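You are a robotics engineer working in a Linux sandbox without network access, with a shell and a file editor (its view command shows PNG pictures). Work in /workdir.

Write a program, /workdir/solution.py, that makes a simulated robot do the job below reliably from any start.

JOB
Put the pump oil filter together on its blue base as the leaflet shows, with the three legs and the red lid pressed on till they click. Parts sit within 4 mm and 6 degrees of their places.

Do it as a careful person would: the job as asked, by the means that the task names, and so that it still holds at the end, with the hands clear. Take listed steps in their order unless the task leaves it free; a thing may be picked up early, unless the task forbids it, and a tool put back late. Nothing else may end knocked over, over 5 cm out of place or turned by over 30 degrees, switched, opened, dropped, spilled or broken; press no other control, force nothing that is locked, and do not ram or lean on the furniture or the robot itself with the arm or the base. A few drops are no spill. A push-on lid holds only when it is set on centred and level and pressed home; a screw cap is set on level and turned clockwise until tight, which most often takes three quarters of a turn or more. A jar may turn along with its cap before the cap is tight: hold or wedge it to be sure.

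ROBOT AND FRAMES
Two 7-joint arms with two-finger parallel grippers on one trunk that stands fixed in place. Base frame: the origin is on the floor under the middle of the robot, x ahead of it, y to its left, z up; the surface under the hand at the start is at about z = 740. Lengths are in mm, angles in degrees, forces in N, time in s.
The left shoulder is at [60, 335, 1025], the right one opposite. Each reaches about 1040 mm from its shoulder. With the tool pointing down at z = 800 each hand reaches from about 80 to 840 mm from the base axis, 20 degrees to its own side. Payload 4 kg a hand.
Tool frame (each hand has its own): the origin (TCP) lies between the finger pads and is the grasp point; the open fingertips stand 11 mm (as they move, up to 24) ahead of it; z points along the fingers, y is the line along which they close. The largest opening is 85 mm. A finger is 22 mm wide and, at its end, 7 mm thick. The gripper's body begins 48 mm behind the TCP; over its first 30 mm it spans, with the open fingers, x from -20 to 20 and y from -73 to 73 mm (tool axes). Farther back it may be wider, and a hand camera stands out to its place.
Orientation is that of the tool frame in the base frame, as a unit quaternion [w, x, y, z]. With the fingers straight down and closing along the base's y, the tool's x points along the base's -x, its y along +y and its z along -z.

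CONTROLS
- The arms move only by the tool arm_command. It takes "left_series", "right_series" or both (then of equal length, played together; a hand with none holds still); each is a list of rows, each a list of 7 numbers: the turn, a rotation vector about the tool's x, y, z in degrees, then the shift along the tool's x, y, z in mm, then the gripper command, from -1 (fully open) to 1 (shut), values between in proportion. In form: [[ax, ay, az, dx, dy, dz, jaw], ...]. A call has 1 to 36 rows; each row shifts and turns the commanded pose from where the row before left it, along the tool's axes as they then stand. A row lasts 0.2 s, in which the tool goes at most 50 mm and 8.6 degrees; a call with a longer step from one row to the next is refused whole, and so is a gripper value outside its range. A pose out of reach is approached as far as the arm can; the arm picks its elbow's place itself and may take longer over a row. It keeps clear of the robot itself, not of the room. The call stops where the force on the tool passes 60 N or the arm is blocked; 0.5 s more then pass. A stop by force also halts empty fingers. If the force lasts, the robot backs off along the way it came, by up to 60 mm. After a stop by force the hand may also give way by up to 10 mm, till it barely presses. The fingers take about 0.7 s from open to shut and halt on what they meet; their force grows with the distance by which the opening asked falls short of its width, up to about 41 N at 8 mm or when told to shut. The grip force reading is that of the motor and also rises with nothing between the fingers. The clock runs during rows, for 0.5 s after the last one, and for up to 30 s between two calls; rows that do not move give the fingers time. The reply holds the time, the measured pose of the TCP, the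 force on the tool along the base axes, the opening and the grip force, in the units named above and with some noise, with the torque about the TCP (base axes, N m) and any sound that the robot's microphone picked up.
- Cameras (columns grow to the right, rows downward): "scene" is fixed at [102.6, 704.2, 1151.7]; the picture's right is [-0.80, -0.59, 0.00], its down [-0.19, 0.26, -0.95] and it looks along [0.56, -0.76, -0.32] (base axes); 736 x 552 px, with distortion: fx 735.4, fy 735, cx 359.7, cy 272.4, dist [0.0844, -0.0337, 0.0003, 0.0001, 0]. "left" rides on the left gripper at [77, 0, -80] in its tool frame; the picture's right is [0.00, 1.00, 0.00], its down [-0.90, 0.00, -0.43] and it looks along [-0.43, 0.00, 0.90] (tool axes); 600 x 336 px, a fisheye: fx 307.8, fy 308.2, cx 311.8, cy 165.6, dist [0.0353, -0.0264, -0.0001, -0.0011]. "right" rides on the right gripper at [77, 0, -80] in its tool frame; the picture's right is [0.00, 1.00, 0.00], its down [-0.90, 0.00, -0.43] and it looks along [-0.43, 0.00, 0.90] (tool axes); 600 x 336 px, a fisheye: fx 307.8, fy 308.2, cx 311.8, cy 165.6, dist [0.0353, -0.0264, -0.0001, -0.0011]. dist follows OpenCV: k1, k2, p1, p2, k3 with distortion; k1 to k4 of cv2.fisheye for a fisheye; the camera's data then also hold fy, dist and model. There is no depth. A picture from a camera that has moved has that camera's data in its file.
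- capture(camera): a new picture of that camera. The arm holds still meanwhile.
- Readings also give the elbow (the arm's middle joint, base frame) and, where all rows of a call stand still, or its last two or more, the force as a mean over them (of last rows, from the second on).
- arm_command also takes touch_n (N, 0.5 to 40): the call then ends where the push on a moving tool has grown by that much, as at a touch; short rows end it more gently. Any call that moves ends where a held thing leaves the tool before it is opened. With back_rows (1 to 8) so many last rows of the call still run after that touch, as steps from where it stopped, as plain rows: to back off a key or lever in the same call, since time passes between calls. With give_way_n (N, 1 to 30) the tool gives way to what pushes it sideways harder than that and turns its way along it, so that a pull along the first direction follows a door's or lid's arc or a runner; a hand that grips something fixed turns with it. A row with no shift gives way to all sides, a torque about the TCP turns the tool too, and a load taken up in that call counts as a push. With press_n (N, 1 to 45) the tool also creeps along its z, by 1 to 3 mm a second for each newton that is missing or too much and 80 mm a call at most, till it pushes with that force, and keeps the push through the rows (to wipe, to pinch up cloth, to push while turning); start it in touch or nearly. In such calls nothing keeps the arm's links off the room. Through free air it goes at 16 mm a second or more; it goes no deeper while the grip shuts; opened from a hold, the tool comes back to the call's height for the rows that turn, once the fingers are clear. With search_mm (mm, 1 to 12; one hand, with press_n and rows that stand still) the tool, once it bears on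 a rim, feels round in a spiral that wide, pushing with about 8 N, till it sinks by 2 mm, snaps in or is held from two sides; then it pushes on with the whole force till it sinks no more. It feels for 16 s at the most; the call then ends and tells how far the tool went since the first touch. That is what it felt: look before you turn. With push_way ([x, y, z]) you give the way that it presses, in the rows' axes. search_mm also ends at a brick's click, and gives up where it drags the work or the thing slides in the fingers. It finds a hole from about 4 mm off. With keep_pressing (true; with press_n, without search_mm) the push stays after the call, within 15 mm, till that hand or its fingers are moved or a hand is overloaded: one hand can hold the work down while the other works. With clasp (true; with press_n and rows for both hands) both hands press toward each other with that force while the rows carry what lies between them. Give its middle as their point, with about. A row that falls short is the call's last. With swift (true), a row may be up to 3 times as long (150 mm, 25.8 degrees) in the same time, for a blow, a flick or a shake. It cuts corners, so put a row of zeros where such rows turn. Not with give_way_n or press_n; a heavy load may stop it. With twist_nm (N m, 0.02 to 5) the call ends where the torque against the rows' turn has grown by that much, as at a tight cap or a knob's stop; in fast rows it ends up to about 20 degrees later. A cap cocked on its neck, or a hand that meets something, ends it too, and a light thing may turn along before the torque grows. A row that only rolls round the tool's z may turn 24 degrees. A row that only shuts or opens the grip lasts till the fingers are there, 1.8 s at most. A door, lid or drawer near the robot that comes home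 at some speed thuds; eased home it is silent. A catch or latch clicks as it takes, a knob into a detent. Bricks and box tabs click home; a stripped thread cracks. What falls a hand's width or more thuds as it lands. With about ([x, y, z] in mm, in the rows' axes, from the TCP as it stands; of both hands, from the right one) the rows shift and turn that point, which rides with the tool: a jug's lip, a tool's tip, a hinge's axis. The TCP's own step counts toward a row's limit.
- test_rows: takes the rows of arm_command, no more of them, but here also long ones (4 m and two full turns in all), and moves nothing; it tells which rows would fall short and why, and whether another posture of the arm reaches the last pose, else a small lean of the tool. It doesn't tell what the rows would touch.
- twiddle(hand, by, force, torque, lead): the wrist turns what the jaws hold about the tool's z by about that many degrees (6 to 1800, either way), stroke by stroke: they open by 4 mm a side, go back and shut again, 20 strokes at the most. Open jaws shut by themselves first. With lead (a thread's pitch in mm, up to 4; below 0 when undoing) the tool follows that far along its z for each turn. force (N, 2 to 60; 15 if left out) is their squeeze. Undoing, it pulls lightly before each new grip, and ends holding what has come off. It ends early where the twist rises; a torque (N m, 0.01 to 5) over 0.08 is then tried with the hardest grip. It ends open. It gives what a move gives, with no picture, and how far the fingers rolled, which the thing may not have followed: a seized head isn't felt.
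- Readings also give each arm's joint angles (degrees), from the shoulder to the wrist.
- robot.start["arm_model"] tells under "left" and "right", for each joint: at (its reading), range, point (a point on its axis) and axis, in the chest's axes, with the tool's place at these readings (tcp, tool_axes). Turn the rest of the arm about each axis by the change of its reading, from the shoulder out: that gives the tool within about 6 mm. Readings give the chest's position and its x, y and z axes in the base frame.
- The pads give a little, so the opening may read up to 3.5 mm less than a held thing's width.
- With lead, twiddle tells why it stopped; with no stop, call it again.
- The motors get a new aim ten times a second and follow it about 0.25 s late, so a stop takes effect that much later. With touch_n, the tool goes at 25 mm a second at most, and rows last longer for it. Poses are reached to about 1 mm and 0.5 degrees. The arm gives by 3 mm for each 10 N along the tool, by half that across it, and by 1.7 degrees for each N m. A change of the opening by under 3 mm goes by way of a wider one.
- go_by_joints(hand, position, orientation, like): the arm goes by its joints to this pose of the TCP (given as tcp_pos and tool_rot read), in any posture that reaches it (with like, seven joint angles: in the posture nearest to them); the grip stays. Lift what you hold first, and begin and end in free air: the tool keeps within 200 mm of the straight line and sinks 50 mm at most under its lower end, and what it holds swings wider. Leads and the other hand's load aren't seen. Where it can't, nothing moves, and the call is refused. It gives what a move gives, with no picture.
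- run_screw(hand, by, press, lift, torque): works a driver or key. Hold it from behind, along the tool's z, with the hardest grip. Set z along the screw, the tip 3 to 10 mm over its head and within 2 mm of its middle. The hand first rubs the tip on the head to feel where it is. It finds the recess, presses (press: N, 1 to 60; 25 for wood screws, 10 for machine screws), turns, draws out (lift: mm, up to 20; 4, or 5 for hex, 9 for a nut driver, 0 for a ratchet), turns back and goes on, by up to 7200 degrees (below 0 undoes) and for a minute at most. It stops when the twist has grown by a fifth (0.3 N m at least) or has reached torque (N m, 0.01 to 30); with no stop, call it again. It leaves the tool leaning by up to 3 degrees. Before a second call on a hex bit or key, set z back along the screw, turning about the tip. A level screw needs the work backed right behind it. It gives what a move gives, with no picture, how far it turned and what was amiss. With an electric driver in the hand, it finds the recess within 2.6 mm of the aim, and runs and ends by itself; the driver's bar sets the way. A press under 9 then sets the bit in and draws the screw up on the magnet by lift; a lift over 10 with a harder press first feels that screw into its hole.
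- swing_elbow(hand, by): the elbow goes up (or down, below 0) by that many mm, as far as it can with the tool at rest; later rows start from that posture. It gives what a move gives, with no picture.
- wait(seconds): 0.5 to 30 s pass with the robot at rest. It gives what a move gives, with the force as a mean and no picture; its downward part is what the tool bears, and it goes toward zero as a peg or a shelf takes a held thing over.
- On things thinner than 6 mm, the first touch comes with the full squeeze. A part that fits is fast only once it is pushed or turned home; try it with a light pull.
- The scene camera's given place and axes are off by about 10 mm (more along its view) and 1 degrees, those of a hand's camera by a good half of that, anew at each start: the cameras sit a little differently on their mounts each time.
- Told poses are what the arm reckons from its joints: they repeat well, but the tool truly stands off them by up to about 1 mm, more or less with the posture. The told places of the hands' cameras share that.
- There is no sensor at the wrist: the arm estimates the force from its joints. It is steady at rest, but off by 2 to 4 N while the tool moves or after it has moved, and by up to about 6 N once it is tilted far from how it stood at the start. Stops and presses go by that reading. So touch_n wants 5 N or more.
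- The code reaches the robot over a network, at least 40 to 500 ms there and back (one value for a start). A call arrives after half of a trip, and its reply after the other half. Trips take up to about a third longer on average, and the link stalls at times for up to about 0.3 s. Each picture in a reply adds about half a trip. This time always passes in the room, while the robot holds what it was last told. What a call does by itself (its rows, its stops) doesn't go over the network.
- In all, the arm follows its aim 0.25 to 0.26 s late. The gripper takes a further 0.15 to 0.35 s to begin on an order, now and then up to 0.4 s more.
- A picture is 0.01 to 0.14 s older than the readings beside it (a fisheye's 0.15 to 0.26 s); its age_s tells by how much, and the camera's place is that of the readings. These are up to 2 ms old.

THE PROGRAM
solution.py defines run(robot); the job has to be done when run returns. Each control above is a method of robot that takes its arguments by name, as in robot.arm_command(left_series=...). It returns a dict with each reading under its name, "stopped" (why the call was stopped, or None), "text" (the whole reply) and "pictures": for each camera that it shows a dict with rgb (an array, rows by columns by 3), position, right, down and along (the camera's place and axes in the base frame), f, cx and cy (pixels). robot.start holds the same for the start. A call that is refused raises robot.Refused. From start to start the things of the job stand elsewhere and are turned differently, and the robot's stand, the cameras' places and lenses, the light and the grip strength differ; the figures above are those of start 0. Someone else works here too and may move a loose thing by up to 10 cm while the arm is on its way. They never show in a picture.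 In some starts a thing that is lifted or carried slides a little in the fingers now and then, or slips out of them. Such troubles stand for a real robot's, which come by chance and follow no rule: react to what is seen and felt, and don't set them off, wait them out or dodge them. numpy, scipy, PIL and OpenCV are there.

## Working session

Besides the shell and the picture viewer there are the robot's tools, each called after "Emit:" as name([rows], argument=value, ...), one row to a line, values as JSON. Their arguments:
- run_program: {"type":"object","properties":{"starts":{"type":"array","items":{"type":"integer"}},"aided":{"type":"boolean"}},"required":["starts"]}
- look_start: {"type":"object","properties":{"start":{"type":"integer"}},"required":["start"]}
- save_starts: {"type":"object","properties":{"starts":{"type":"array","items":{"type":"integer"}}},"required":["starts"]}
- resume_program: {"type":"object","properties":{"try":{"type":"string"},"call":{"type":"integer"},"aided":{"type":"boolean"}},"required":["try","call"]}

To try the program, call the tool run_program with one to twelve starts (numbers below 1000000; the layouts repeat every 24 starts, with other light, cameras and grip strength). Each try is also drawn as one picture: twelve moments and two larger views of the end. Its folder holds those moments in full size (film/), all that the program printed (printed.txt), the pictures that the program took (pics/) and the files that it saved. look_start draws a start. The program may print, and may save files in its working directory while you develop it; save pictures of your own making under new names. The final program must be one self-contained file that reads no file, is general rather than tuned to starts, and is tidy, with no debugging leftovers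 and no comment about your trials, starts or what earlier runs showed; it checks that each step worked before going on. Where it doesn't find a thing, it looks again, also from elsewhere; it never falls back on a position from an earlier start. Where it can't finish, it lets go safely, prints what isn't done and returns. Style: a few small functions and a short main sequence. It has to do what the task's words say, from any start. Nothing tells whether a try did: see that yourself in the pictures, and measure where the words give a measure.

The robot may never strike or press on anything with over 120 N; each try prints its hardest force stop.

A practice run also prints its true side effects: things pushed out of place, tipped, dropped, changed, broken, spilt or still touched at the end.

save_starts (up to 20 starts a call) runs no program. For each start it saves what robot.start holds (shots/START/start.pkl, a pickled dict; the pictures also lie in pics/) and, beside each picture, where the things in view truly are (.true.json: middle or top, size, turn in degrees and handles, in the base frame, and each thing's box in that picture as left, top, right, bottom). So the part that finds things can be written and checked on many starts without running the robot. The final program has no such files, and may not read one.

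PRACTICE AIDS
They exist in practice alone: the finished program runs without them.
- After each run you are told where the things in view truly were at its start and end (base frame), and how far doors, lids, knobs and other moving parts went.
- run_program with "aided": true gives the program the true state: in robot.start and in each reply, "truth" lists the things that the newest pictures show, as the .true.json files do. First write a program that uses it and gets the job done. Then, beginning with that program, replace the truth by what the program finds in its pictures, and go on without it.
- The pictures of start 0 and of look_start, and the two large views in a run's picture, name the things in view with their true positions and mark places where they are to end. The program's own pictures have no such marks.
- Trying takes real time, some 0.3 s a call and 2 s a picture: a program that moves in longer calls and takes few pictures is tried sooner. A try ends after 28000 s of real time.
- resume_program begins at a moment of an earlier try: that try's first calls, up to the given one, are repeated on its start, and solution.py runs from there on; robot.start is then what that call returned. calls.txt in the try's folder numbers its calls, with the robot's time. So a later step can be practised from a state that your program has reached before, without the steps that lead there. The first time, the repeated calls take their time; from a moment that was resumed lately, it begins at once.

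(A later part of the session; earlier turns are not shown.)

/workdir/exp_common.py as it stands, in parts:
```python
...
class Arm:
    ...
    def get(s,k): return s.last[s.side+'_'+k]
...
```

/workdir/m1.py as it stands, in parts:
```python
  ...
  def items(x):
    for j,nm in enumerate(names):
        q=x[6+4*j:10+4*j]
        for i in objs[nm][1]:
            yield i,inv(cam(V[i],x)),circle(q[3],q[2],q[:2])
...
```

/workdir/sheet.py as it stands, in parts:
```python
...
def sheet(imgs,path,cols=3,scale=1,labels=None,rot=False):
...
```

```bash
cd /workdir; cat exp_common.py; echo ------; cat vis0.py; echo -----; cat sheet.py; echo ----; cat runs/007_start1/solution.py | tail -n 70
```

```text
import numpy as np, pickle, cv2
from scipy.spatial.transform import Rotation as Rot
np.set_printoptions(precision=2,suppress=True,linewidth=200)
inv=np.linalg.inv
def pose(p=(0,0,0),rv=(0,0,0)):
    T=np.eye(4);T[:3,:3]=cv2.Rodrigues(np.radians(np.array(rv,float)))[0];T[:3,3]=p;return T
def rotvec(T): return Rot.from_matrix(T[:3,:3]).as_rotvec(degrees=True)
FLIP=pose(rv=(180,0,0))
def tool(p,heading=0,pitch=0): return pose(p,(0,0,heading))@pose(rv=(0,-pitch,0))@FLIP
def split(T):
    x,y,z,w=Rot.from_matrix((T@FLIP)[:3,:3]).as_quat()
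    h=(np.degrees(2*np.arctan2(z,w))+180)%360-180
    return h,rotvec(pose(rv=(0,0,-h))@T@FLIP)
def truth(r):
    d={}
    for t in r['truth']: d.setdefault(t['name'],[]).append(t)
    return d
class Arm:
    shots=[]
    def __init__(s,robot,side):
        s.r=robot;s.side=side;s.last=robot.start;s.jaw=-1;s.sign=1 if side=='left' else -1
        s.sh=np.array([60,335*s.sign,1025.]);s.aim=s.T
    def get(s,k): return s.last[s.side+'_'+k]
    @property
    def T(s):
        q=s.get('tool_rot');T=pose(s.get('tcp_pos'));T[:3,:3]=Rot.from_quat([*q[1:],q[0]]).as_matrix();return T
    def az(s,p): return np.degrees(np.arctan2(p[1]-s.sh[1],p[0]-s.sh[0]))
    def rows(s,goals,step=40):
        A=s.aim;h0,s0=split(A);g=s.az(A[:3,3])-s.sign*s.get('joint angles')[6];h0+=360*round((g-h0)/360)
        out=[]
        for B in goals:
            h1,s1=split(B);h1+=360*round((s.az(B[:3,3])-h1)/360);p0=A[:3,3].copy();p1=B[:3,3]
            n=int(max(1,np.ceil(np.linalg.norm(p1-p0)/step),np.ceil(np.hypot(h1-h0,np.linalg.norm(s1-s0))/7.5)))
            for t in np.arange(1,n+1)/n:
                N=pose(p0+t*(p1-p0),(0,0,h0+t*(h1-h0)))@pose(rv=s0+t*(s1-s0))@FLIP
                D=inv(A)@N;out.append([*map(float,rotvec(D)),*map(float,D[:3,3]),s.jaw]);A=N
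            h0,s0=h1,s1
        return out
    def send(s,rows,**k):
        for i in range(0,len(rows),36):
            s.last=s.r.arm_command(**{s.side+'_series':rows[i:i+36]},**k)
            if s.last['stopped']: break
    def log(s,tag,B=None):
        e='' if B is None else f'err {s.T[:3,3]-B[:3,3]} {rotvec(inv(B)@s.T)}'
        extra={k:v for k,v in s.last.items() if not k.startswith(('left_','right_','chest','truth','text','pictures','clock','arm_model')) and v and 'allow a turn' not in k}
        print(f"{s.last['clock']:6.1f} {s.side[0]} {tag} {s.T[:3,3]} {e} F{s.get('ft_force')} gap {s.get('finger_gap')} g{s.get('gripper_force')} q {np.round(s.get('joint angles')).astype(int)} {extra or ''}")
    def move(s,*goals,step=40,still=0,tag='',**k):
        s.send(s.rows(goals,step)+[[0]*6+[s.jaw]]*still,**k);s.log(tag,goals[-1])
        s.aim=s.T if s.last['stopped'] or 'out of reach' in s.last['text'] or 'press_n' in k else goals[-1]
    def grip(s,gap):
        s.jaw=float(np.clip(1-2*gap/85,-1,1));s.send([[0]*6+[s.jaw]]);s.log(f'grip {gap}')
    def snap(s,tag='',cam=None):
        r=s.r.capture(camera=cam or s.side)
        Arm.shots.append(dict(tag=tag,hand=s.side,pic=r['pictures'][cam or s.side],last={k:v for k,v in s.last.items() if k!='pictures'},truth=r.get('truth')))
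        return r
def save(): pickle.dump(Arm.shots,open('shots.pkl','wb'))
------
import numpy as np, cv2, pickle
from scipy.spatial.transform import Rotation as Rot
from scipy.optimize import least_squares
np.set_printoptions(precision=2,suppress=True,linewidth=200)
def pose(p=(0,0,0),rv=(0,0,0)):
    T=np.eye(4);T[:3,:3]=cv2.Rodrigues(np.radians(np.array(rv,float)))[0];T[:3,3]=p;return T
def at(T,P): return P@T[:3,:3].T+T[:3,3]
inv=np.linalg.inv
def Rq(q): return Rot.from_quat([q[1],q[2],q[3],q[0]]).as_matrix()
NOM=pose((77,0,-80))@pose(rv=(0,-25.45,0))@pose(rv=(0,0,90))
class View:
    def __init__(s,pic,last=None,h=None):
        s.rgb=pic['rgb'];s.pic=pic
        s.told=np.eye(4);s.told[:3,:3]=Rot.from_matrix(np.array([pic['right'],pic['down'],pic['along']]).T).as_matrix();s.told[:3,3]=pic['position']
        if last is not None:
            s.tool=np.eye(4);s.tool[:3,:3]=Rq(last[h+'_tool_rot']);s.tool[:3,3]=last[h+'_tcp_pos']
        L=np.log(cv2.GaussianBlur(s.rgb.astype(np.float32),(0,0),0.7)+20)
        s.img=L@np.array([[1/3,1/3,1/3],[1,-1,0],[.5,.5,-1]],np.float32).T
    def project(s,C):
        p=s.pic;r=np.hypot(C[...,0],C[...,1])+1e-9;t=np.arctan2(r,C[...,2]);k=p['dist'];t2=t*t
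        d=t*(1+t2*(k[0]+t2*(k[1]+t2*(k[2]+t2*k[3]))))/r
        return np.stack([C[...,0]*d*p['f']+p['cx'],C[...,1]*d*p['fy']+p['cy']],-1)
    def ray(s,uv):
        p=s.pic;uv=np.array(uv,float);x=(uv[...,0]-p['cx'])/p['f'];y=(uv[...,1]-p['cy'])/p['fy'];d=np.hypot(x,y)+1e-12;t=d.copy();k=p['dist']
        for _ in range(8):
            t2=t*t;t=d/(1+t2*(k[0]+t2*(k[1]+t2*(k[2]+t2*k[3]))))
        return np.stack([x/d*np.sin(t),y/d*np.sin(t),np.cos(t)],-1)
    def sample(s,uv,img=None):
        uv=uv.astype(np.float32)
        return cv2.remap(s.img if img is None else img,uv[...,0],uv[...,1],cv2.INTER_CUBIC,borderMode=cv2.BORDER_REPLICATE)
def circle(r,z,c=(0,0),n=60):
    a=np.arange(n)*2*np.pi/n
    return np.c_[c[0]+r*np.cos(a),c[1]+r*np.sin(a),np.full(n,z)],np.c_[-np.sin(a),np.cos(a),0*a]
def line(a,b,n=30):
    a=np.array(a,float);b=np.array(b,float);t=np.linspace(.06,.94,n)[:,None]
    return a+t*(b-a),np.tile((b-a)/np.linalg.norm(b-a),(n,1))
def search(v,T,P,D,reach):
    uv=v.project(at(T,P));d=v.project(at(T,P+.1*D))-uv
    n=np.c_[-d[:,1],d[:,0]]/np.linalg.norm(d,axis=1)[:,None]
    s=np.arange(-reach-1,reach+1.01,.5)
    prof=v.sample(uv[:,None]+s[None,:,None]*n[:,None])
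    g=np.linalg.norm(prof[:,2:]-prof[:,:-2],axis=2)
    mid=g[:,1:-1];peak=(mid>=g[:,:-2])&(mid>g[:,2:])
    sc=mid*peak*np.exp(-.5*(s[2:-2]/reach)**2)
    k=sc.argmax(1);i=np.arange(len(k));a,b,c=g[i,k],g[i,k+1],g[i,k+2]
    off=s[k+2]+.5*np.clip(.5*(a-c)/(a-2*b+c-1e-9),-1,1)
    ok=(sc[i,k]>.015)&(uv>3).all(1)&(uv<[596,332]).all(1)
    return uv+off[:,None]*n,n,ok*np.sqrt(np.minimum(b/.08,1))
-----
import pickle,sys,numpy as np,cv2
def sheet(imgs,path,cols=3,scale=1,labels=None,rot=False):
    out=[]
    for i,im in enumerate(imgs):
        im=np.ascontiguousarray(im[::-1,::-1] if rot else im)
        if scale!=1: im=cv2.resize(im,None,fx=scale,fy=scale,interpolation=cv2.INTER_CUBIC)
        im=im.copy()
        if im.ndim==2: im=cv2.cvtColor(im,cv2.COLOR_GRAY2RGB)
        cv2.putText(im,str(labels[i] if labels is not None else i),(4,16),0,0.55,(255,255,0),1,cv2.LINE_AA)
        out.append(im)
    h=max(i.shape[0] for i in out); w=max(i.shape[1] for i in out)
    rows=(len(out)+cols-1)//cols
    W=np.zeros((rows*h,cols*w,3),np.uint8)
    for i,im in enumerate(out): W[(i//cols)*h:(i//cols)*h+im.shape[0],(i%cols)*w:(i%cols)*w+im.shape[1]]=im
    cv2.imwrite(path,W[:,:,::-1])
----
def pose(p=(0,0,0),rv=(0,0,0)):
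    T=np.eye(4);T[:3,:3]=cv2.Rodrigues(np.radians(np.array(rv,float)))[0];T[:3,3]=p;return T
def rotvec(T): return Rot.from_matrix(T[:3,:3]).as_rotvec(degrees=True)
FLIP=pose(rv=(180,0,0))
def tool(p,heading=0,pitch=0): return pose(p,(0,0,heading))@pose(rv=(0,-pitch,0))@FLIP
def split(T):
    x,y,z,w=Rot.from_matrix((T@FLIP)[:3,:3]).as_quat()
    h=(np.degrees(2*np.arctan2(z,w))+180)%360-180
    return h,rotvec(pose(rv=(0,0,-h))@T@FLIP)
def truth(r):
    d={}
    for t in r['truth']: d.setdefault(t['name'],[]).append(t)
    return d
class Arm:
    shots=[]
    def __init__(s,robot,side):
        s.r=robot;s.side=side;s.last=robot.start;s.jaw=-1;s.sign=1 if side=='left' else -1
        s.sh=np.array([60,335*s.sign,1025.]);s.aim=s.T
    def get(s,k): return s.last[s.side+'_'+k]
    @property
    def T(s):
        q=s.get('tool_rot');T=pose(s.get('tcp_pos'));T[:3,:3]=Rot.from_quat([*q[1:],q[0]]).as_matrix();return T
    def az(s,p): return np.degrees(np.arctan2(p[1]-s.sh[1],p[0]-s.sh[0]))
    def rows(s,goals,step=40):
        A=s.aim;h0,s0=split(A);g=s.az(A[:3,3])-s.sign*s.get('joint angles')[6];h0+=360*round((g-h0)/360)
        out=[]
        for B in goals:
            h1,s1=split(B);h1+=360*round((s.az(B[:3,3])-h1)/360);p0=A[:3,3].copy();p1=B[:3,3]
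            n=int(max(1,np.ceil(np.linalg.norm(p1-p0)/step),np.ceil(np.hypot(h1-h0,np.linalg.norm(s1-s0))/7.5)))
            for t in np.arange(1,n+1)/n:
                N=pose(p0+t*(p1-p0),(0,0,h0+t*(h1-h0)))@pose(rv=s0+t*(s1-s0))@FLIP
                D=inv(A)@N;out.append([*map(float,rotvec(D)),*map(float,D[:3,3]),s.jaw]);A=N
            h0,s0=h1,s1
        return out
    def send(s,rows,**k):
        for i in range(0,len(rows),36):
            s.last=s.r.arm_command(**{s.side+'_series':rows[i:i+36]},**k)
            if s.last['stopped']: break
    def log(s,tag,B=None):
        e='' if B is None else f'err {s.T[:3,3]-B[:3,3]} {rotvec(inv(B)@s.T)}'
        extra={k:v for k,v in s.last.items() if not k.startswith(('left_','right_','chest','truth','text','pictures','clock','arm_model')) and v and 'allow a turn' not in k}
        print(f"{s.last['clock']:6.1f} {s.side[0]} {tag} {s.T[:3,3]} {e} F{s.get('ft_force')} gap {s.get('finger_gap')} g{s.get('gripper_force')} q {np.round(s.get('joint angles')).astype(int)} {extra or ''}")
    def move(s,*goals,step=40,still=0,tag='',**k):
        s.send(s.rows(goals,step)+[[0]*6+[s.jaw]]*still,**k);s.log(tag,goals[-1])
        s.aim=s.T if s.last['stopped'] or 'out of reach' in s.last['text'] or 'press_n' in k else goals[-1]
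    def grip(s,gap):
        s.jaw=float(np.clip(1-2*gap/85,-1,1));s.send([[0]*6+[s.jaw]]);s.log(f'grip {gap}')
    def snap(s,tag='',cam=None):
        r=s.r.capture(camera=cam or s.side)
        Arm.shots.append(dict(tag=tag,hand=s.side,pic=r['pictures'][cam or s.side],last={k:v for k,v in s.last.items() if k!='pictures'},truth=r.get('truth')))
        return r
def save(): pickle.dump(Arm.shots,open('shots.pkl','wb'))
UP=lambda d: pose((0,0,d))
def run(robot):
    R=Arm(robot,'right')
    R.move(tool((450,-330,1050),0,0));R.grip(0)
    for pt in (0,15):
      for mode in ('touch30','press','pressway','search','plain'):
        print('==',mode,pt)
        R.aim=R.T;R.move(tool((500,-350,790),0,pt),still=2)
        R.aim=R.T;R.move(tool((500,-350,790),0,pt),still=2)
        R.move(tool((500,-350,750),0,pt),step=3,touch_n=30 if mode=='touch30' else 7)
        way=list(R.aim[:3,:3].T@[0,0,-1])
        if mode=='press': R.send([[0]*6+[1]]*8,press_n=30);R.log('press')
        if mode=='pressway': R.send([[0]*6+[1]]*8,press_n=30,push_way=way);R.log('press')
        if mode=='search': R.send([[0]*6+[1]]*4,press_n=15,push_way=way,search_mm=3);R.log('press');print(R.last['text'][-500:])
        if mode=='plain': R.move(UP(-8)@R.aim,step=2,still=2)
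        R.send([[0]*6+[1]]*3);R.log('still')
        R.aim=R.T;R.move(UP(40)@R.aim,step=20,still=2,tag='up')
    R.move(tool((450,-330,1050),0,0))
```

```bash
cd /workdir; cat runs/006_start1/solution.py | tail -n +52; cat runs/006_start1/printed.txt | cut -c1-200 | head -60; ls runs/006_start1 runs/006_start1/film; cat shots/0/pics/000_scene.true.json | head -c 2500
```

```text
    def snap(s,tag='',cam=None):
        r=s.r.capture(camera=cam or s.side)
        Arm.shots.append(dict(tag=tag,hand=s.side,pic=r['pictures'][cam or s.side],last={k:v for k,v in s.last.items() if k!='pictures'},truth=r.get('truth')))
        return r
def save(): pickle.dump(Arm.shots,open('shots.pkl','wb'))
def tipz(gap): return np.interp(gap,[0,16,28,44,60,85],[24,24.5,23.8,22,19,11])
def wrist(a,T): return np.linalg.norm(T[:3,3]-309*T[:3,2]-a.sh)
UP=lambda d: pose((0,0,d))
def run(robot):
    L,R=Arm(robot,'left'),Arm(robot,'right')
    W={}
    def note(r):
        for k,v in truth(r).items(): W[k]=v
    def show(*names):
        for n in names: print('   TRUTH',n,[(t['centre'],t['yaw'],t['tilt']) for t in W.get(n,[])])
    def look(a,tag): note(a.snap(tag))
    def park(a): a.move(UP(max(0,1020-a.aim[2,3]))@a.aim,tool((430,420*a.sign,1050),0,0))
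    L.move(tool((450,450,1050),0,0)); R.move(tool((450,-420,1050),0,0))
    for a in (L,R):
        for x,y,pt in ((470,220,10),(620,200,25)):
            a.move(tool((x,y*a.sign,1040),0,pt),still=2);look(a,'over')
        park(a)
    def base():
        b=W['filter base'][0];return pose((*b['centre'][:2],740),(0,0,b['yaw']))@pose((0,-14.5,0))
    def plan(p,q,hands):
        for pt in (0,10,15,20,25,30,35):
            c=[(max(wrist(a,tool(x,a.az(x),pt)) for x in (p,q+[0,0,40])),i) for i,a in enumerate(hands)]
            if min(c)[0]<700: break
        return hands[min(c)[1]],pt
    def carry(name,a,G1,G2,width,push,hover=30,idx=None,drop=False):
        print('==',name,a.side)
        a.jaw=1-2*min(85,width+22)/85
        hi=lambda T,z=1000: UP(max(0,z-T[2,3]))@T
        c0=np.array(W[name][idx or 0]['centre'])
        a.move(hi(G1),UP(70)@G1,still=2,tag='pre');look(a,name+' pre');show(name)
        if idx is None:
            d=np.array(W[name][0]['centre'])-c0
            if np.abs(d).max()>2:
                print('MOVED',d);G1=pose(d)@G1;a.move(UP(70)@G1,still=2,tag='pre');look(a,name+' pre');show(name)
        a.move(G1,step=15,still=2,tag='at');look(a,name+' at')
        a.grip(0)
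        a.move(UP(35)@G1,step=12,still=2,tag='lift');look(a,name+' lift');show(name)
        z=max(G2[2,3]+hover+10,G1[2,3]+150)
        a.move(hi(G1,z),hi(G2,z),UP(hover)@G2,still=2,tag='hover');look(a,name+' hover');show(name,'filter base')
        if a.get('finger_gap')<width-6: print('LOST',name);a.snap('lost','scene');a.grip(85);park(a);return
        a.move(UP(-3 if not drop else 0)@G2,step=3,touch_n=8,tag='down');look(a,name+' down');show(name)
        if push:
            a.send([[0]*6+[a.jaw]]*8,press_n=push,push_way=list(a.aim[:3,:3].T@[0,0,-1]));a.log('press');a.aim=a.T;look(a,name+' pressed');show(name)
        a.grip(min(85,width+16));look(a,name+' free')
        a.move(UP(70)@a.aim,step=20,still=2,tag='up');look(a,name+' after');show(name,'filter base')
    def round_part(name,width,gz,goal,push=0,idx=None,hands=(L,R),drop=False,hover=30,flat=False):
        t=W[name][idx or 0];p=np.array([*t['centre'][:2],t['foot_top_z'][0]+gz]);q=(base()@[*goal[:2],goal[2]+gz,1])[:3]
        a,pt=plan(p,q,hands)
        back=pose((0,0,0))
        if flat: back=pose((0,0,-(tipz(width)+11*np.tan(np.radians(pt))+1.5-gz)))
        carry(name,a,tool(p,a.az(p),pt)@back,tool(q,a.az(q),pt)@back,width,push,idx=idx,drop=drop,hover=hover);park(a)
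    PINS=[(62*np.cos(np.radians(x)),62*np.sin(np.radians(x))) for x in (90,-25,205)]
    round_part('catch beaker',55,68,(0,0,9))
    legs=sorted(W['stand leg'],key=lambda t:t['centre'][1])
    for pin,leg in zip(PINS,legs):
        W['stand leg']=[leg];round_part('stand leg',16,98,(*pin,9),push=35,idx=0,hands=(L,),hover=35)
    t=W['cup bracket'][0];B1=pose((*t['centre'][:2],740),(0,0,t['yaw']))@pose((0,-17.9,0));B2=base()@UP(115)
    opts=[]
    for ang in (90,-25,205):
        for flip in (180,):
            G=pose(rv=(0,0,ang))@tool((50,0,25.3),flip,0)
            for a in (L,R):
                opts.append((max(wrist(a,B1@G),wrist(a,UP(30)@B2@G),690)+max(abs((split(X@G)[0]-a.az(X[:3,3])+180)%360-180) for X in (B1,B2))*.3,len(opts),a,G))
    _,_,a,G=min(opts);carry('cup bracket',a,B1@G,B2@G,27,0);park(a)
    round_part('filter cup',52,76,(0,0,124-22),hover=40)
    top=124-22+86
    round_part('brass strainer',44,6,(0,0,top-0),flat=True,drop=True,hover=15)
    round_part('paper cartridge',44,58,(0,0,top-32),drop=True,hover=45)
    round_part('spreader disc',44,6,(0,0,top-0),flat=True,drop=True,hover=15)
    round_part('filter lid',60,8,(0,0,top-9),flat=True,push=35,hover=25)
    round_part('oil funnel',56,56,(0,0,top-9+28-15),hover=35)
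    note(robot.capture(camera='scene'));show(*W)
    save()
   5.7 l  [ 448.9  449.9 1049. ] err [-1.1 -0.1 -1. ] [-0.34 -0.23 -0.23] F[-0.8, 2.8, 1.0] gap 85.2 g0.0 q [-16  14   2  90  -1  77  18] 
  12.1 r  [ 450.3 -420.1 1049.5] err [ 0.3 -0.1 -0.5] [0.   0.23 0.  ] F[-0.6, -1.1, -1.5] gap 85.2 g0.1 q [-19  13  -7  91   2  76  12] 
  14.6 l  [ 469.5  219.9 1039.5] err [-0.5 -0.1 -0.5] [ 0.01  0.1  -0.11] F[-0.4, 3.1, 2.6] gap 85.2 g0.1 q [ 10  10  -9  97   5  63 -20] 
  17.0 l  [ 619.5  199.6 1039.8] err [-0.5 -0.4 -0.2] [ 0.05  0.07 -0.22] F[-0.1, 3.2, 1.5] gap 85.2 g0.1 q [ 12  21  -6  87  13  48 -24] 
  20.3 l  [ 429.1  420.3 1049.1] err [-0.9  0.3 -0.9] [0.   0.34 0.11] F[-0.3, 1.0, 0.4] gap 85.2 g0.1 q [-15  10  -1  95   0  75  14] 
  23.5 r  [ 470.5 -220.7 1039.8] err [ 0.5 -0.7 -0.2] [-0.01 -0.02  0.11] F[-1.2, -0.5, -0.9] gap 85.2 g0.1 q [  4  11 -16  97   7  63 -22] 
  26.0 r  [ 620.7 -199.8 1040.1] err [0.7 0.2 0.1] [-0.14 -0.04  0.09] F[-0.2, -0.9, -2.0] gap 85.2 g0.1 q [  7  22 -14  87  18  50 -28] 
  29.0 r  [ 429.8 -420.5 1049.6] err [-0.2 -0.5 -0.4] [0.34 0.23 0.  ] F[-1.7, -1.1, -0.2] gap 85.2 g0.3 q [-23  11 -10  94   2  75  12] 
== catch beaker right
  34.3 r pre [415.1 212.7 877.7] err [ 0.1 -0.3 -0.3] [-0.05 -0.16 -0.07] F[0.4, -1.0, 0.7] gap 77.1 g0.1 q [ 47  58 -29  49  25  78 -12] 
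   TRUTH catch beaker [([415.0, 213.0, 779.0], 2.0, 0)]
  37.1 r at [415.3 212.4 807.9] err [ 0.3 -0.6 -0.1] [ 0.    0.   -0.07] F[-2.3, 1.2, -1.4] gap 77.1 g0.1 q [ 46  62 -28  54  26  69 -13] 
  39.6 r grip 0 [415.3 212.6 808.3]  F[-1.5, 0.8, -0.7] gap 54.0 g42.9 q [ 46  62 -28  54  26  69 -13] 
  41.4 r lift [415.  212.4 843. ] err [ 0.  -0.6  0. ] [ 0.    0.   -0.07] F[-1.6, -0.8, -1.3] gap 54.0 g42.9 q [ 46  60 -28  52  25  73 -12] 
   TRUTH catch beaker [([415.0, 212.0, 814.0], 2.0, 0)]
  45.9 r hover [615.5 -32.1 846.4] err [-0.06  0.33 -0.6 ] [-0.14  0.08 -0.03] F[-1.0, -0.3, -1.3] gap 54.0 g42.8 q [ 18  56 -24  58  22  70 -11] 
   TRUTH catch beaker [([616.0, -32.0, 818.0], -27.0, 0)]
   TRUTH filter base [([629.0, -27.0, 753.0], -68.0, 0)]
  49.4 r down [616.1 -32.6 819.1] err [ 0.54 -0.17  5.1 ] [-0.11 -0.03 -0.03] F[-1.0, -1.3, 6.3] gap 54.0 g42.9 q [ 18  58 -24  59  22  67 -12] 
   TRUTH catch beaker [([616.0, -32.0, 790.0], -27.0, 0)]
  51.7 r grip 71 [615.9 -32.6 819.1]  F[-0.2, -1.4, -1.0] gap 70.8 g0.1 q [ 18  58 -24  59  22  67 -12] 
  54.2 r up [615.7 -32.8 884.2] err [ 0.14 -0.37  0.2 ] [-0.14  0.08 -0.03] F[0.1, -0.9, -1.1] gap 70.8 g0.1 q [ 18  54 -24  55  20  74 -10] 
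   TRUTH catch beaker [([616.0, -32.0, 790.0], -27.0, 0)]
   TRUTH filter base [([629.0, -27.0, 753.0], -68.0, 0)]
  58.5 r  [ 429.6 -420.  1049.7] err [-0.4  0.  -0.3] [0.23 0.46 0.11] F[0.4, -1.9, 1.4] gap 70.8 g0.2 q [-28  11 -17  94   3  75  10] 
== stand leg left
  62.1 l pre [731.3 190.2 919.1] err [ 0.3  0.2 -0.9] [ 0.05  0.03 -0.21] F[0.4, 0.9, 0.7] gap 38.1 g0.2 q [10 51 -6 52  5 68 -2] 
   TRUTH stand leg [([731.0, 280.0, 813.0], 90.0, 0), ([731.0, 235.0, 813.0], 90.0, 0), ([731.0, 190.0, 813.0], 90.0, 0)]
  64.8 l at [731.9 189.3 854.4] err [ 0.9 -0.7  4.4] [ 0.52  0.21 -0.05] F[0.0, 1.3, 8.0] gap 38.1 g0.4 q [10 54 -5 58  5 58 -3] 
  66.9 l grip 0 [731.6 190.1 851.9]  F[-1.1, 1.2, 5.1] gap 15.9 g42.7 q [10 54 -5 58  5 58 -2] 
  68.8 l lift [730.8 189.7 884.4] err [-0.2 -0.3 -0.6] [ 0.06  0.15 -0.21] F[-0.3, 0.3, 1.5] gap 15.9 g42.7 q [10 52 -5 55  5 62 -2] 
   TRUTH stand leg [([731.0, 280.0, 813.0], 90.0, 0), ([731.0, 235.0, 813.0], 90.0, 0), ([730.0, 190.0, 846.0], 90.0, 0)]
  72.9 l hover [673.6  -9.3 882.3] err [ 0.56 -0.09  0.3 ] [ 0.06  0.08 -0.34] F[-0.7, 3.2, 1.3] gap 15.9 g43.2 q [26 55 -7 50  7 65 -3] 
   TRUTH stand leg [([731.0, 280.0, 813.0], 90.0, 0), ([731.0, 235.0, 813.0], 90.0, 0), ([673.0, -9.0, 843.0], 73.0, 0)]
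   TRUTH filter base [([629.0, -27.0, 753.0], -68.0, 0)]
  76.9 l down [673.2  -8.7 851.1] err [0.16 0.51 7.1 ] [ 0.03 -0.03 -0.34] F[-2.8, 4.1, 0.6] gap 15.9 g42.4 q [26 57 -7 53  7 61 -3] {'stopped': "stopped in row 13 (left hand): the force on the tool c
   TRUTH stand leg [([731.0, 280.0, 813.0], 90.0, 0), ([731.0, 235.0, 813.0], 90.0, 0), ([673.0, -9.0, 812.0], 73.0, 0)]
  79.8 l press [673.2  -8.7 851.1]  F[-16.7, 14.4, 34.4] gap 15.9 g42.8 q [26 56 -7 53  7 60 -3] 
   TRUTH stand leg [([731.0, 280.0, 813.0], 90.0, 0), ([731.0, 235.0, 813.0], 90.0, 0), ([673.0, -9.0, 812.0], 73.0, 0)]
  82.5 l grip 32 [673.1  -8.6 851.1]  F[0.2, 3.5, 0.4] gap 31.5 g0.1 q [26 56 -7 53  7 60 -3] 
  84.9 l up [674.5  -9.8 893.2] err [  1.3  -1.1 -27.9] [-0.05 -0.    0.58] F[-1.9, 0.7, 0.5] gap 31.5 g0.1 q [26 54 -7 49  6 66 -3] 
   TRUTH stand leg [([731.0, 280.0, 813.0], 90.0, 0), ([731.0, 235.0, 813.0], 90.0, 0), ([673.0, -9.0, 812.0], 73.0, 0)]
   TRUTH filter base [([629.0, -27.0, 753.0], -68.0, 0)]
  89.5 l  [ 434.5  421.1 1023.9] err [  4.5   1.1 -26.1] [-0.23 -0.34  0.34] F[0.5, 3.5, -0.6] gap 31.5 g0.0 q [-11  12   3  97  -1  71  15] 
== stand leg left
  92.9 l pre [734.1 233.1 892. ] err [  3.1  -1.9 -28. ] [-0.12 -0.45  0.26] F[0.4, 0.7, -0.2] gap 38.4 g0.1 q [ 8 51 -1 55  0 64  0] 
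   TRUTH stand leg [([731.0, 280.0, 813.0], 90.0, 0), ([731.0, 235.0, 813.0], 90.0, 0), ([673.0, -9.0, 812.0], 73.0, 0)]
  95.6 l at [741.3 233.  852.1] err [10.3 -2.   2.1] [2.52 1.21 0.51] F[-2.2, 0.5, 33.9] gap 39.6 g4.6 q [10 54  1 59  2 56 -1] 
  97.7 l grip 0 [742.2 232.4 854.1]  F[-0.9, 1.4, 35.5] gap 15.6 g42.7 q [ 9 54  1 59  2 57  0] 
  99.5 l lift [736.4 233.8 855.7] err [  5.4  -1.2 -29.3] [0.14 0.34 0.63] F[3.8, 3.4, -1.2] gap 15.3 g42.5 q [ 8 53 -1 59  1 58  1] 
   TRUTH stand leg [([731.0, 280.0, 813.0], 88.0, 0), ([728.0, 235.0, 815.0], 89.0, 3), ([673.0, -9.0, 812.0], 73.0, 0)]
 104.2 l hover [613.1 -97.9 866.9] err [  0.79  -3.55 -15.1 ] [-0.44  0.1   0.21] F[-3.2, 3.7, 16.7] gap 15.3 g43.0 q [35 55 -6 52  5 63 -2] 
   TRUTH stand leg [([731.0, 280.0, 813.0], 88.0, 0), ([606.0, -92.0, 828.0], 60.0, 3), ([673.0, -9.0, 812.0], 73.0, 0)]
   TRUTH filter base [([629.0, -27.0, 753.0], -68.0, 0)]
 106.4 l down [614.2 -99.3 866.9] err [ 1.89 -4.95 22.9 ] [-0.33  0.42  0.22] F[-0.9, 2.7, 2.3] gap 15.3 g42.1 q [35 55 -6 52  5 62 -2] {'stopped': "stopped in row 5 (left hand): the force on the tool
   TRUTH stand leg [([731.0, 280.0, 813.0], 88.0, 0), ([606.0, -93.0, 828.0], 60.0, 1), ([673.0, -9.0, 812.0], 73.0, 0)]
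 109.3 l press [ 619.7 -103.8  863. ]  F[-1.9, 1.6, 31.1] gap 15.6 g43.0 q [35 56 -6 53  5 60 -2] 
   TRUTH stand leg [([731.0, 280.0, 813.0], 88.0, 0), ([609.0, -96.0, 828.0], 60.0, 3), ([673.0, -9.0, 812.0], 73.0, 0)]
 111.7 l grip 32 [ 619.7 -104.   861.8]  F[-0.9, 2.0, 2.0] gap 32.1 g0.0 q [35 56 -6 53  5 60 -2] 
 114.2 l up [616.5 -99.8 905.4] err [ -3.2   4.  -27.6] [-0.16 -1.52 -0.06] F[-2.1, 1.3, 1.1] gap 32.1 g0.1 q [35 54 -6 48  5 68 -2] 
runs/006_start1:
calls.txt
film
film.png
pics
printed.txt
shots.pkl
solution.py

runs/006_start1/film:
00_0s.png
01_23s.png
02_40s.png
03_65s.png
04_85s.png
05_112s.png
06_134s.png
07_169s.png
08_199s.png
09_251s.png
10_296s.png
11_345s.png
{"time_s": 0.0, "things": [{"name": "filter base", "centre": [632.0, -47.0, 753.0], "size": [150.0, 135.0, 27.0], "yaw": -158.0, "tilt": 0, "foot_top_z": [740.0, 767.0], "box": [301, 316, 434, 374]}, {"name": "catch beaker", "centre": [589.0, 201.0, 779.0], "size": [55.0, 55.0, 78.0], "yaw": -76.0, "tilt": 0, "foot_top_z": [740.0, 818.0], "box": [237, 356, 294, 448]}, {"name": "cup bracket", "centre": [427.0, -50.0, 744.0], "size": [136.0, 112.0, 9.0], "yaw": 146.0, "tilt": 0, "foot_top_z": [740.0, 749.0], "box": [447, 364, 557, 424]}, {"name": "filter cup", "centre": [736.0, -202.0, 783.0], "size": [60.0, 60.0, 86.0], "yaw": 88.0, "tilt": 0, "foot_top_z": [740.0, 826.0], "box": [355, 243, 393, 305]}, {"name": "brass strainer", "centre": [458.0, 179.0, 745.0], "size": [44.0, 44.0, 10.0], "yaw": -114.0, "tilt": 0, "foot_top_z": [740.0, 750.0], "box": [357, 446, 404, 481]}, {"name": "paper cartridge", "centre": [654.0, -189.0, 766.0], "size": [44.0, 44.0, 52.0], "yaw": 92.0, "tilt": 0, "foot_top_z": [740.0, 792.0], "box": [399, 276, 429, 319]}, {"name": "spreader disc", "centre": [411.0, -192.0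, 745.0], "size": [44.0, 44.0, 10.0], "yaw": -12.0, "tilt": 0, "foot_top_z": [740.0, 750.0], "box": [553, 340, 588, 361]}, {"name": "oil funnel", "centre": [489.0, -70.0, 768.0], "size": [56.0, 56.0, 56.0], "yaw": -11.0, "tilt": 0, "foot_top_z": [740.0, 796.0], "box": [452, 320, 499, 370]}, {"name": "stand leg", "centre": [731.0, 280.0, 813.0], "size": [16.0, 16.0, 122.0], "yaw": 90.0, "tilt": 0, "foot_top_z": [752.0, 874.0], "box": [99, 307, 126, 419]}, {"name": "stand leg", "centre": [731.0, 235.0, 813.0], "size": [16.0, 16.0, 122.0], "yaw": 90.0, "tilt": 0, "foot_top_z": [752.0, 874.0], "box": [136, 296, 160, 402]}, {"name": "stand leg", "centre": [731.0, 190.0, 813.0], "size": [16.0, 16.0, 122.0], "yaw": 90.0, "tilt": 0, "foot_top_z": [752.0, 874.0], "box": [170, 285, 191, 387]}, {"name": "filter lid", "centre": [534.0, -244.0, 754.0], "size": [60.0, 60.0, 28.0], "yaw": -176.0, "tilt": 0, "foot_top_z": [740.0, 768.0], "box": [481, 300, 524, 328]}, {"name": "tall rotor", "centre": [576.0, -450.0, 752.0], "size": [35.0, 35.0, 24.0], "yaw": -90.0, "tilt": 0, "foot_top_z": [740.0, 764.0], "box": [522, 263, 545, 283]}]}
```

View /workdir/start0/pics/000_scene.png

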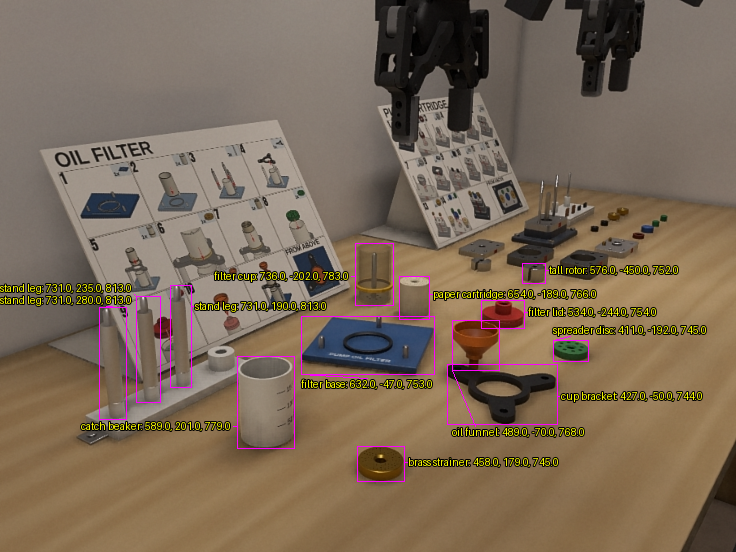

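```bash
cd /workdir; python -c "
import pickle
from sheet import sheet
S=pickle.load(open('runs/006_start1/shots.pkl','rb'))
for i,s in enumerate(S): print(i,s['tag'],end='; ')
idx=[0,1,2,3,4,5,6,7,11,12,13,14]
sheet([S[i]['pic']['rgb'] for i in idx],'tmp/a.png',3,1,[f\"{i} {S[i]['tag']}\" for i in idx])
"
```

```text
0 over; 1 over; 2 over; 3 over; 4 catch beaker pre; 5 catch beaker at; 6 catch beaker lift; 7 catch beaker hover; 8 catch beaker down; 9 catch beaker free; 10 catch beaker after; 11 stand leg pre; 12 stand leg at; 13 stand leg lift; 14 stand leg hover; 15 stand leg down; 16 stand leg pressed; 17 stand leg free; 18 stand leg after; 19 stand leg pre; 20 stand leg at; 21 stand leg lift; 22 stand leg hover; 23 stand leg down; 24 stand leg pressed; 25 stand leg free; 26 stand leg after; 27 stand leg pre; 28 stand leg at; 29 stand leg lift; 30 stand leg hover; 31 stand leg down; 32 stand leg pressed; 33 stand leg free; 34 stand leg after; 35 cup bracket pre; 36 cup bracket at; 37 cup bracket lift; 38 cup bracket hover; 39 cup bracket down; 40 cup bracket free; 41 cup bracket after; 42 filter cup pre; 43 filter cup at; 44 filter cup lift; 45 filter cup hover; 46 filter cup down; 47 filter cup free; 48 filter cup after; 49 brass strainer pre; 50 brass strainer at; 51 brass strainer lift; 52 brass strainer hover; 53 brass strainer down; 54 brass strainer free; 55 brass strainer after; 56 paper cartridge pre; 57 paper cartridge at; 58 paper cartridge lift; 59 paper cartridge hover; 60 paper cartridge down; 61 paper cartridge free; 62 paper cartridge after; 63 spreader disc pre; 64 spreader disc at; 65 spreader disc lift; 66 spreader disc hover; 67 spreader disc down; 68 spreader disc free; 69 spreader disc after; 70 filter lid pre; 71 filter lid at; 72 filter lid lift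; 73 filter lid hover; 74 filter lid down; 75 filter lid pressed; 76 filter lid free; 77 filter lid after; 78 oil funnel pre; 79 oil funnel at; 80 oil funnel lift; 81 oil funnel hover; 82 oil funnel down; 83 oil funnel free; 84 oil funnel after; 
```

View /workdir/tmp/a.png

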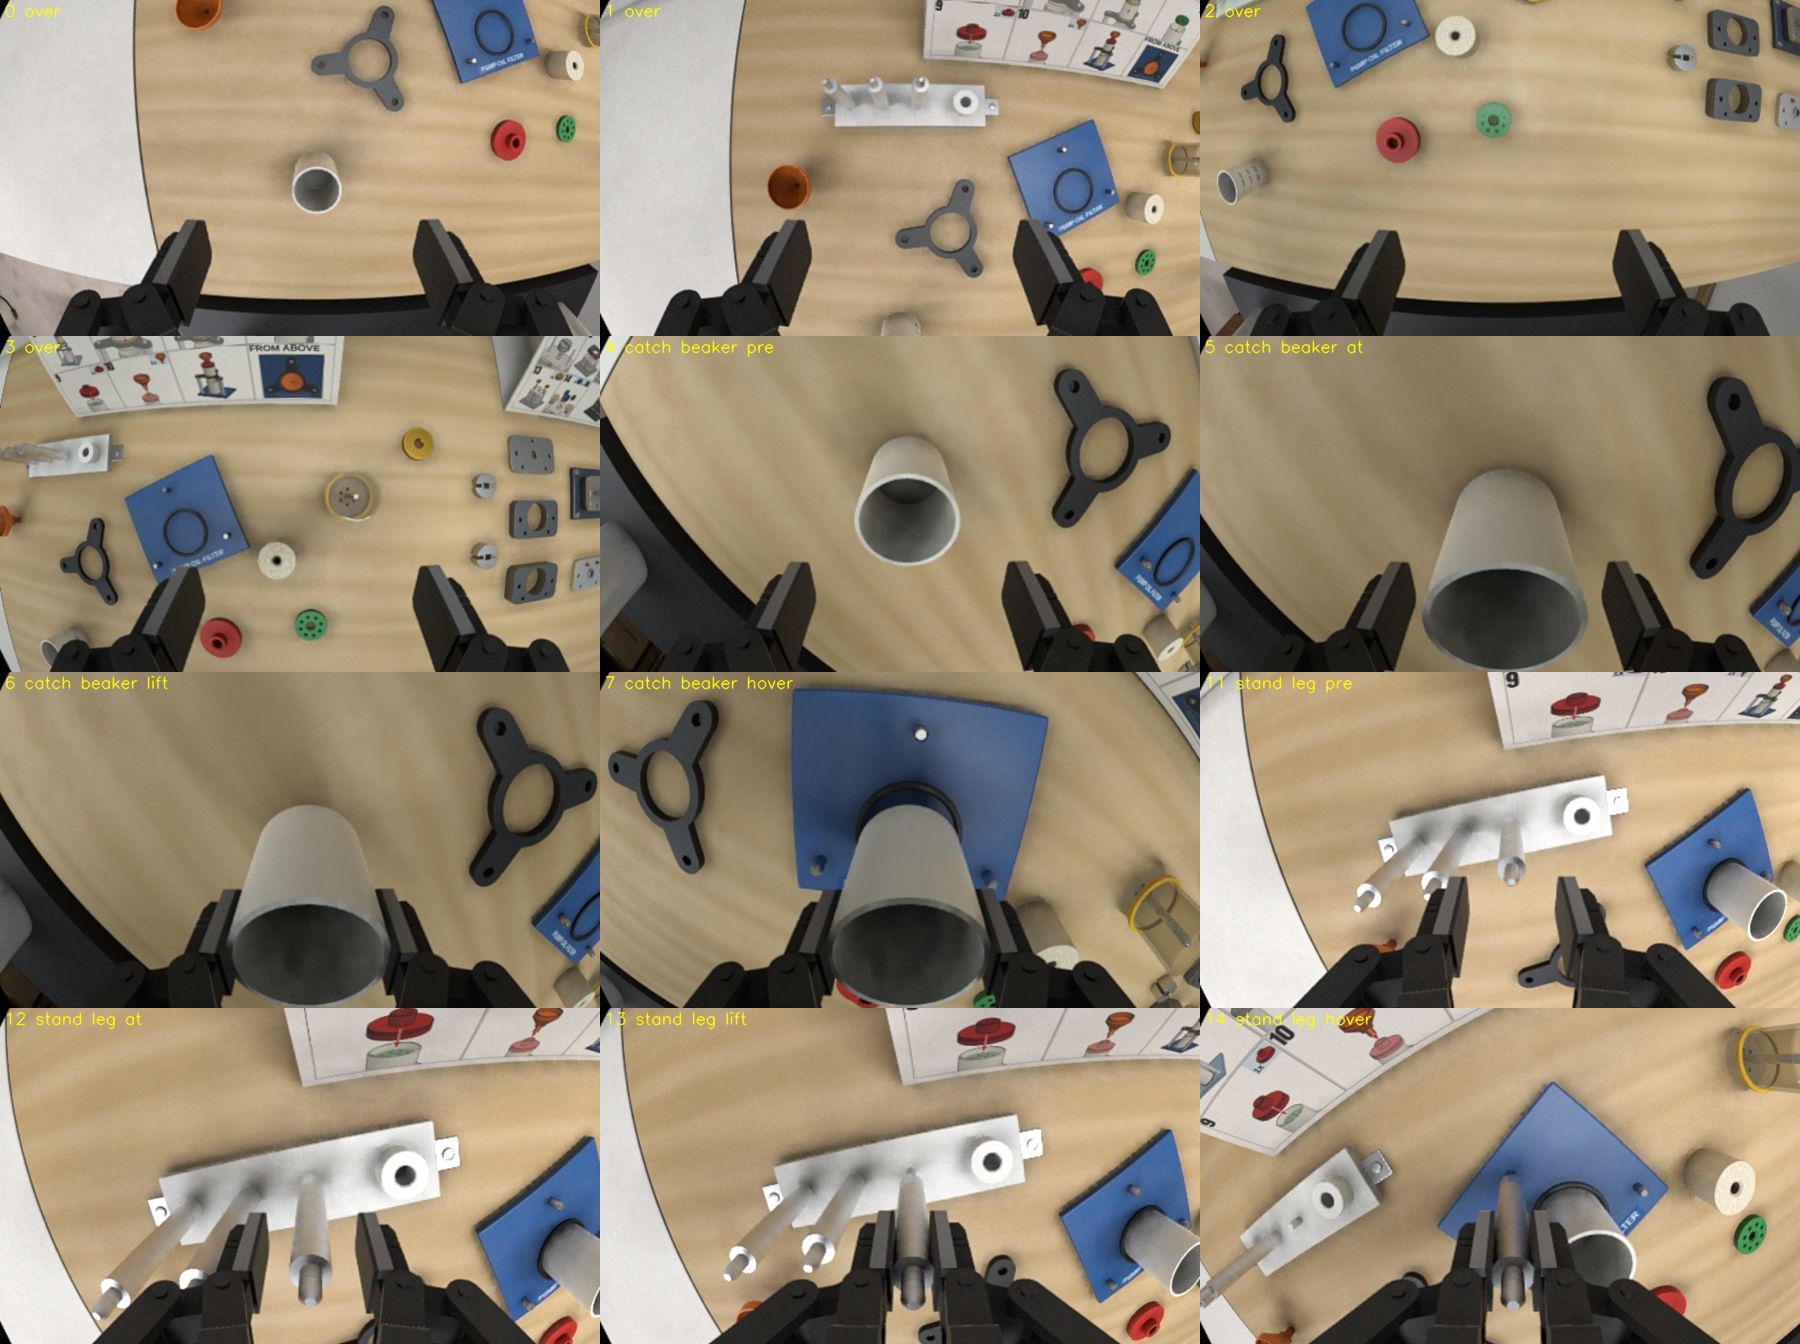

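```bash
cd /workdir; python - <<'E'
import json,glob,numpy as np
for s in range(24):
    T={}
    for f in sorted(glob.glob(f'shots/{s}/pics/*.true.json')):
        for t in json.load(open(f))['things']: T.setdefault(t['name'],t)
    if s==0: print([(k,v['centre'],v['size'],v['yaw']) for k,v in T.items()])
    o=''
    for n in ['filter base','catch beaker','cup bracket','filter cup','brass strainer','paper cartridge','spreader disc','filter lid','oil funnel','stand leg']:
        t=T.get(n)
        o+= ' %4d,%4d'%tuple(t['centre'][:2]) if t else '      none'
    print('%2d'%s,o,[ (k,v['centre'],v['yaw']) for k,v in T.items() if 'leaf' in k])
E
python - <<'E'
import pickle
d=pickle.load(open('/workdir/shots/0/start.pkl','rb'))
print(d['arm_model']['left'])
E
```

```text
[('filter base', [632.0, -47.0, 753.0], [150.0, 135.0, 27.0], -158.0), ('catch beaker', [589.0, 201.0, 779.0], [55.0, 55.0, 78.0], -76.0), ('cup bracket', [427.0, -50.0, 744.0], [136.0, 112.0, 9.0], 146.0), ('filter cup', [736.0, -202.0, 783.0], [60.0, 60.0, 86.0], 88.0), ('brass strainer', [458.0, 179.0, 745.0], [44.0, 44.0, 10.0], -114.0), ('paper cartridge', [654.0, -189.0, 766.0], [44.0, 44.0, 52.0], 92.0), ('spreader disc', [411.0, -192.0, 745.0], [44.0, 44.0, 10.0], -12.0), ('oil funnel', [489.0, -70.0, 768.0], [56.0, 56.0, 56.0], -11.0), ('stand leg', [731.0, 280.0, 813.0], [16.0, 16.0, 122.0], 90.0), ('filter lid', [534.0, -244.0, 754.0], [60.0, 60.0, 28.0], -176.0), ('tall rotor', [576.0, -450.0, 752.0], [35.0, 35.0, 24.0], -90.0)]
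 0   632, -47  589, 201  427, -50  736,-202  458, 179  654,-189  411,-192  534,-244  489, -70  731, 280 []
 1   629, -27  415, 213  559, 163  661,-250  733,-348  587,-162  487,-201  463, -73  625, 349  731, 280 []
 2   660,  28  583, 364  541, 211  432,-257  714,-127  501,-131  384,  75  791,-213  507, 157  731, 330 [('filter leaflet', [880.0, 128.0, 873.0], -95.0)]
 3   446, -23  852, 266  624, -43  667,-260  435,-334  436,-253  627,-354  734, -71  584,-170  731, 230 []
 4   630,-134  453, 272  591,  65  428, -42  510,-422  479,-141  491,-251  450, 108  716, 326  731, 230 []
 5   705,  33  719, 310  445,  60  685,-150  690, 218  579,-124  705,-285  587,-241  571, 347  781, 330 []
 6   669, -43  666, 396  522, 139  651,-205  515, -77  502,  13  501,-157  418, -59  475, 120  731, 280 []
 7   437, -11  674, 282  440, 206  664,-290  635,-189  665,  29  652, 161  580, -66  577, 286  731, 330 []
 8   652,  -1  579, 298  401, 122  367, -52  514, -74  578, 147  495,-189  642,-267  451,  53  731, 380 []
 9   665,-118  631, 284  594,  60  440,-263  429,  30  765,-288  510,-132  615,-336  660,  66  731, 280 []
10   647,  21  545, 427  593, 217  714,-130  531,-324  550,-103  440,  -8  524,  89  598, 233  731, 330 []
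11   675,  36  497, -33  613, 213  695,-109  589,-147  808,-186  360,-210  485,-136  725, 424  731, 330 [('filter leaflet', [871.0, 98.0, 873.0], -90.0)]
12   654,  66  803, 385  417,  38  675,-160  491, -75  585, -90  392,-200  661,-267  477, 177  731, 330 []
13   496, 129  648, 353  491, 348  679,-107  701, 133  500, -29  572,-231  564,-145  634,  10  731, 380 []
14   665,  52  739, 446  550, 274  517,  86  557,-316  402,-135  695,-210  502, -66  480, 305  731, 330 []
15   690, -47  633, 261  475,  98  686,-278  511,-141  645,-178  411, -58  549,-276  474,  77  731, 280 [('filter leaflet', [878.0, -6.0, 873.0], -90.0)]
16   649, -96  593, 271  470,  42  726,-335  426,-128  365,-255  638,-257  526,-256  621, 116  731, 230 []
17   601,  27  724, 390  577, 191  664,-118  616,-268  433,-272  699,-247  433, -77  440, 143  731, 280 []
18   643, -12  468, 274  403, 117  450, -39  600,-357  627,-237  728,-225  474,-222  440, 187  731, 280 []
19   679,-111  708, 263  483,  65  503,-407  798,-408  611,-249  450,-300  517,-150  671, 170  731, 180 [('filter leaflet', [892.0, -113.0, 873.0], -88.0)]
20   626,   9  866, 184  446,   1  459,-154  512,-368  724,-211  615,-345  646,-227  502, 135  731, 180 []
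21   691,  40  735, 393  536, 244  675,-260  445,  37  502, -95  530,-270  683,-121  574,  -7  781, 330 []
22   487,-174  618, 346  638, 163  705,-203  762,-348  697,  11  604,  12  725, -99  447,  21  731, 280 [('filter leaflet', [890.0, -10.0, 873.0], -90.0)]
23   673, -80  632, 137  380,  34  518, -61  503,-265  699,-317  709,-228  486,-388  575, 286  731, 230 []
{'at': [-1.96, 21.36, -42.99, 81.65, 14.49, 82.61, 139.06], 'range': [[-175.0, 175.0], [-126.0, 126.0], [-175.0, 175.0], [2.0, 145.0], [-175.0, 175.0], [-117.0, 117.0], [-175.0, 175.0]], 'point': [[60.0, 330.0, -128.4], [59.8, 335.4, 0.0], [136.2, 344.4, 195.9], [208.9, 342.2, 393.4], [361.2, 202.0, 368.3], [440.5, 133.1, 354.7], [440.4, 132.9, 187.2]], 'axis': [[0.0, 0.0, -1.0], [-0.0341, 0.9994, 0.0], [0.364, 0.0124, 0.9313], [0.6098, 0.7527, -0.2484], [0.7495, -0.6495, -0.1283], [0.6549, 0.7557, -0.0003], [0.0001, -0.0004, -1.0]], 'slides': [False, False, False, False, False, False, False], 'tcp': [440.4, 132.8, 45.2], 'tool_axes': [[-1.0, -0.0006, -0.0001], [-0.0006, 1.0, -0.0004], [0.0001, -0.0004, -1.0]]}
```

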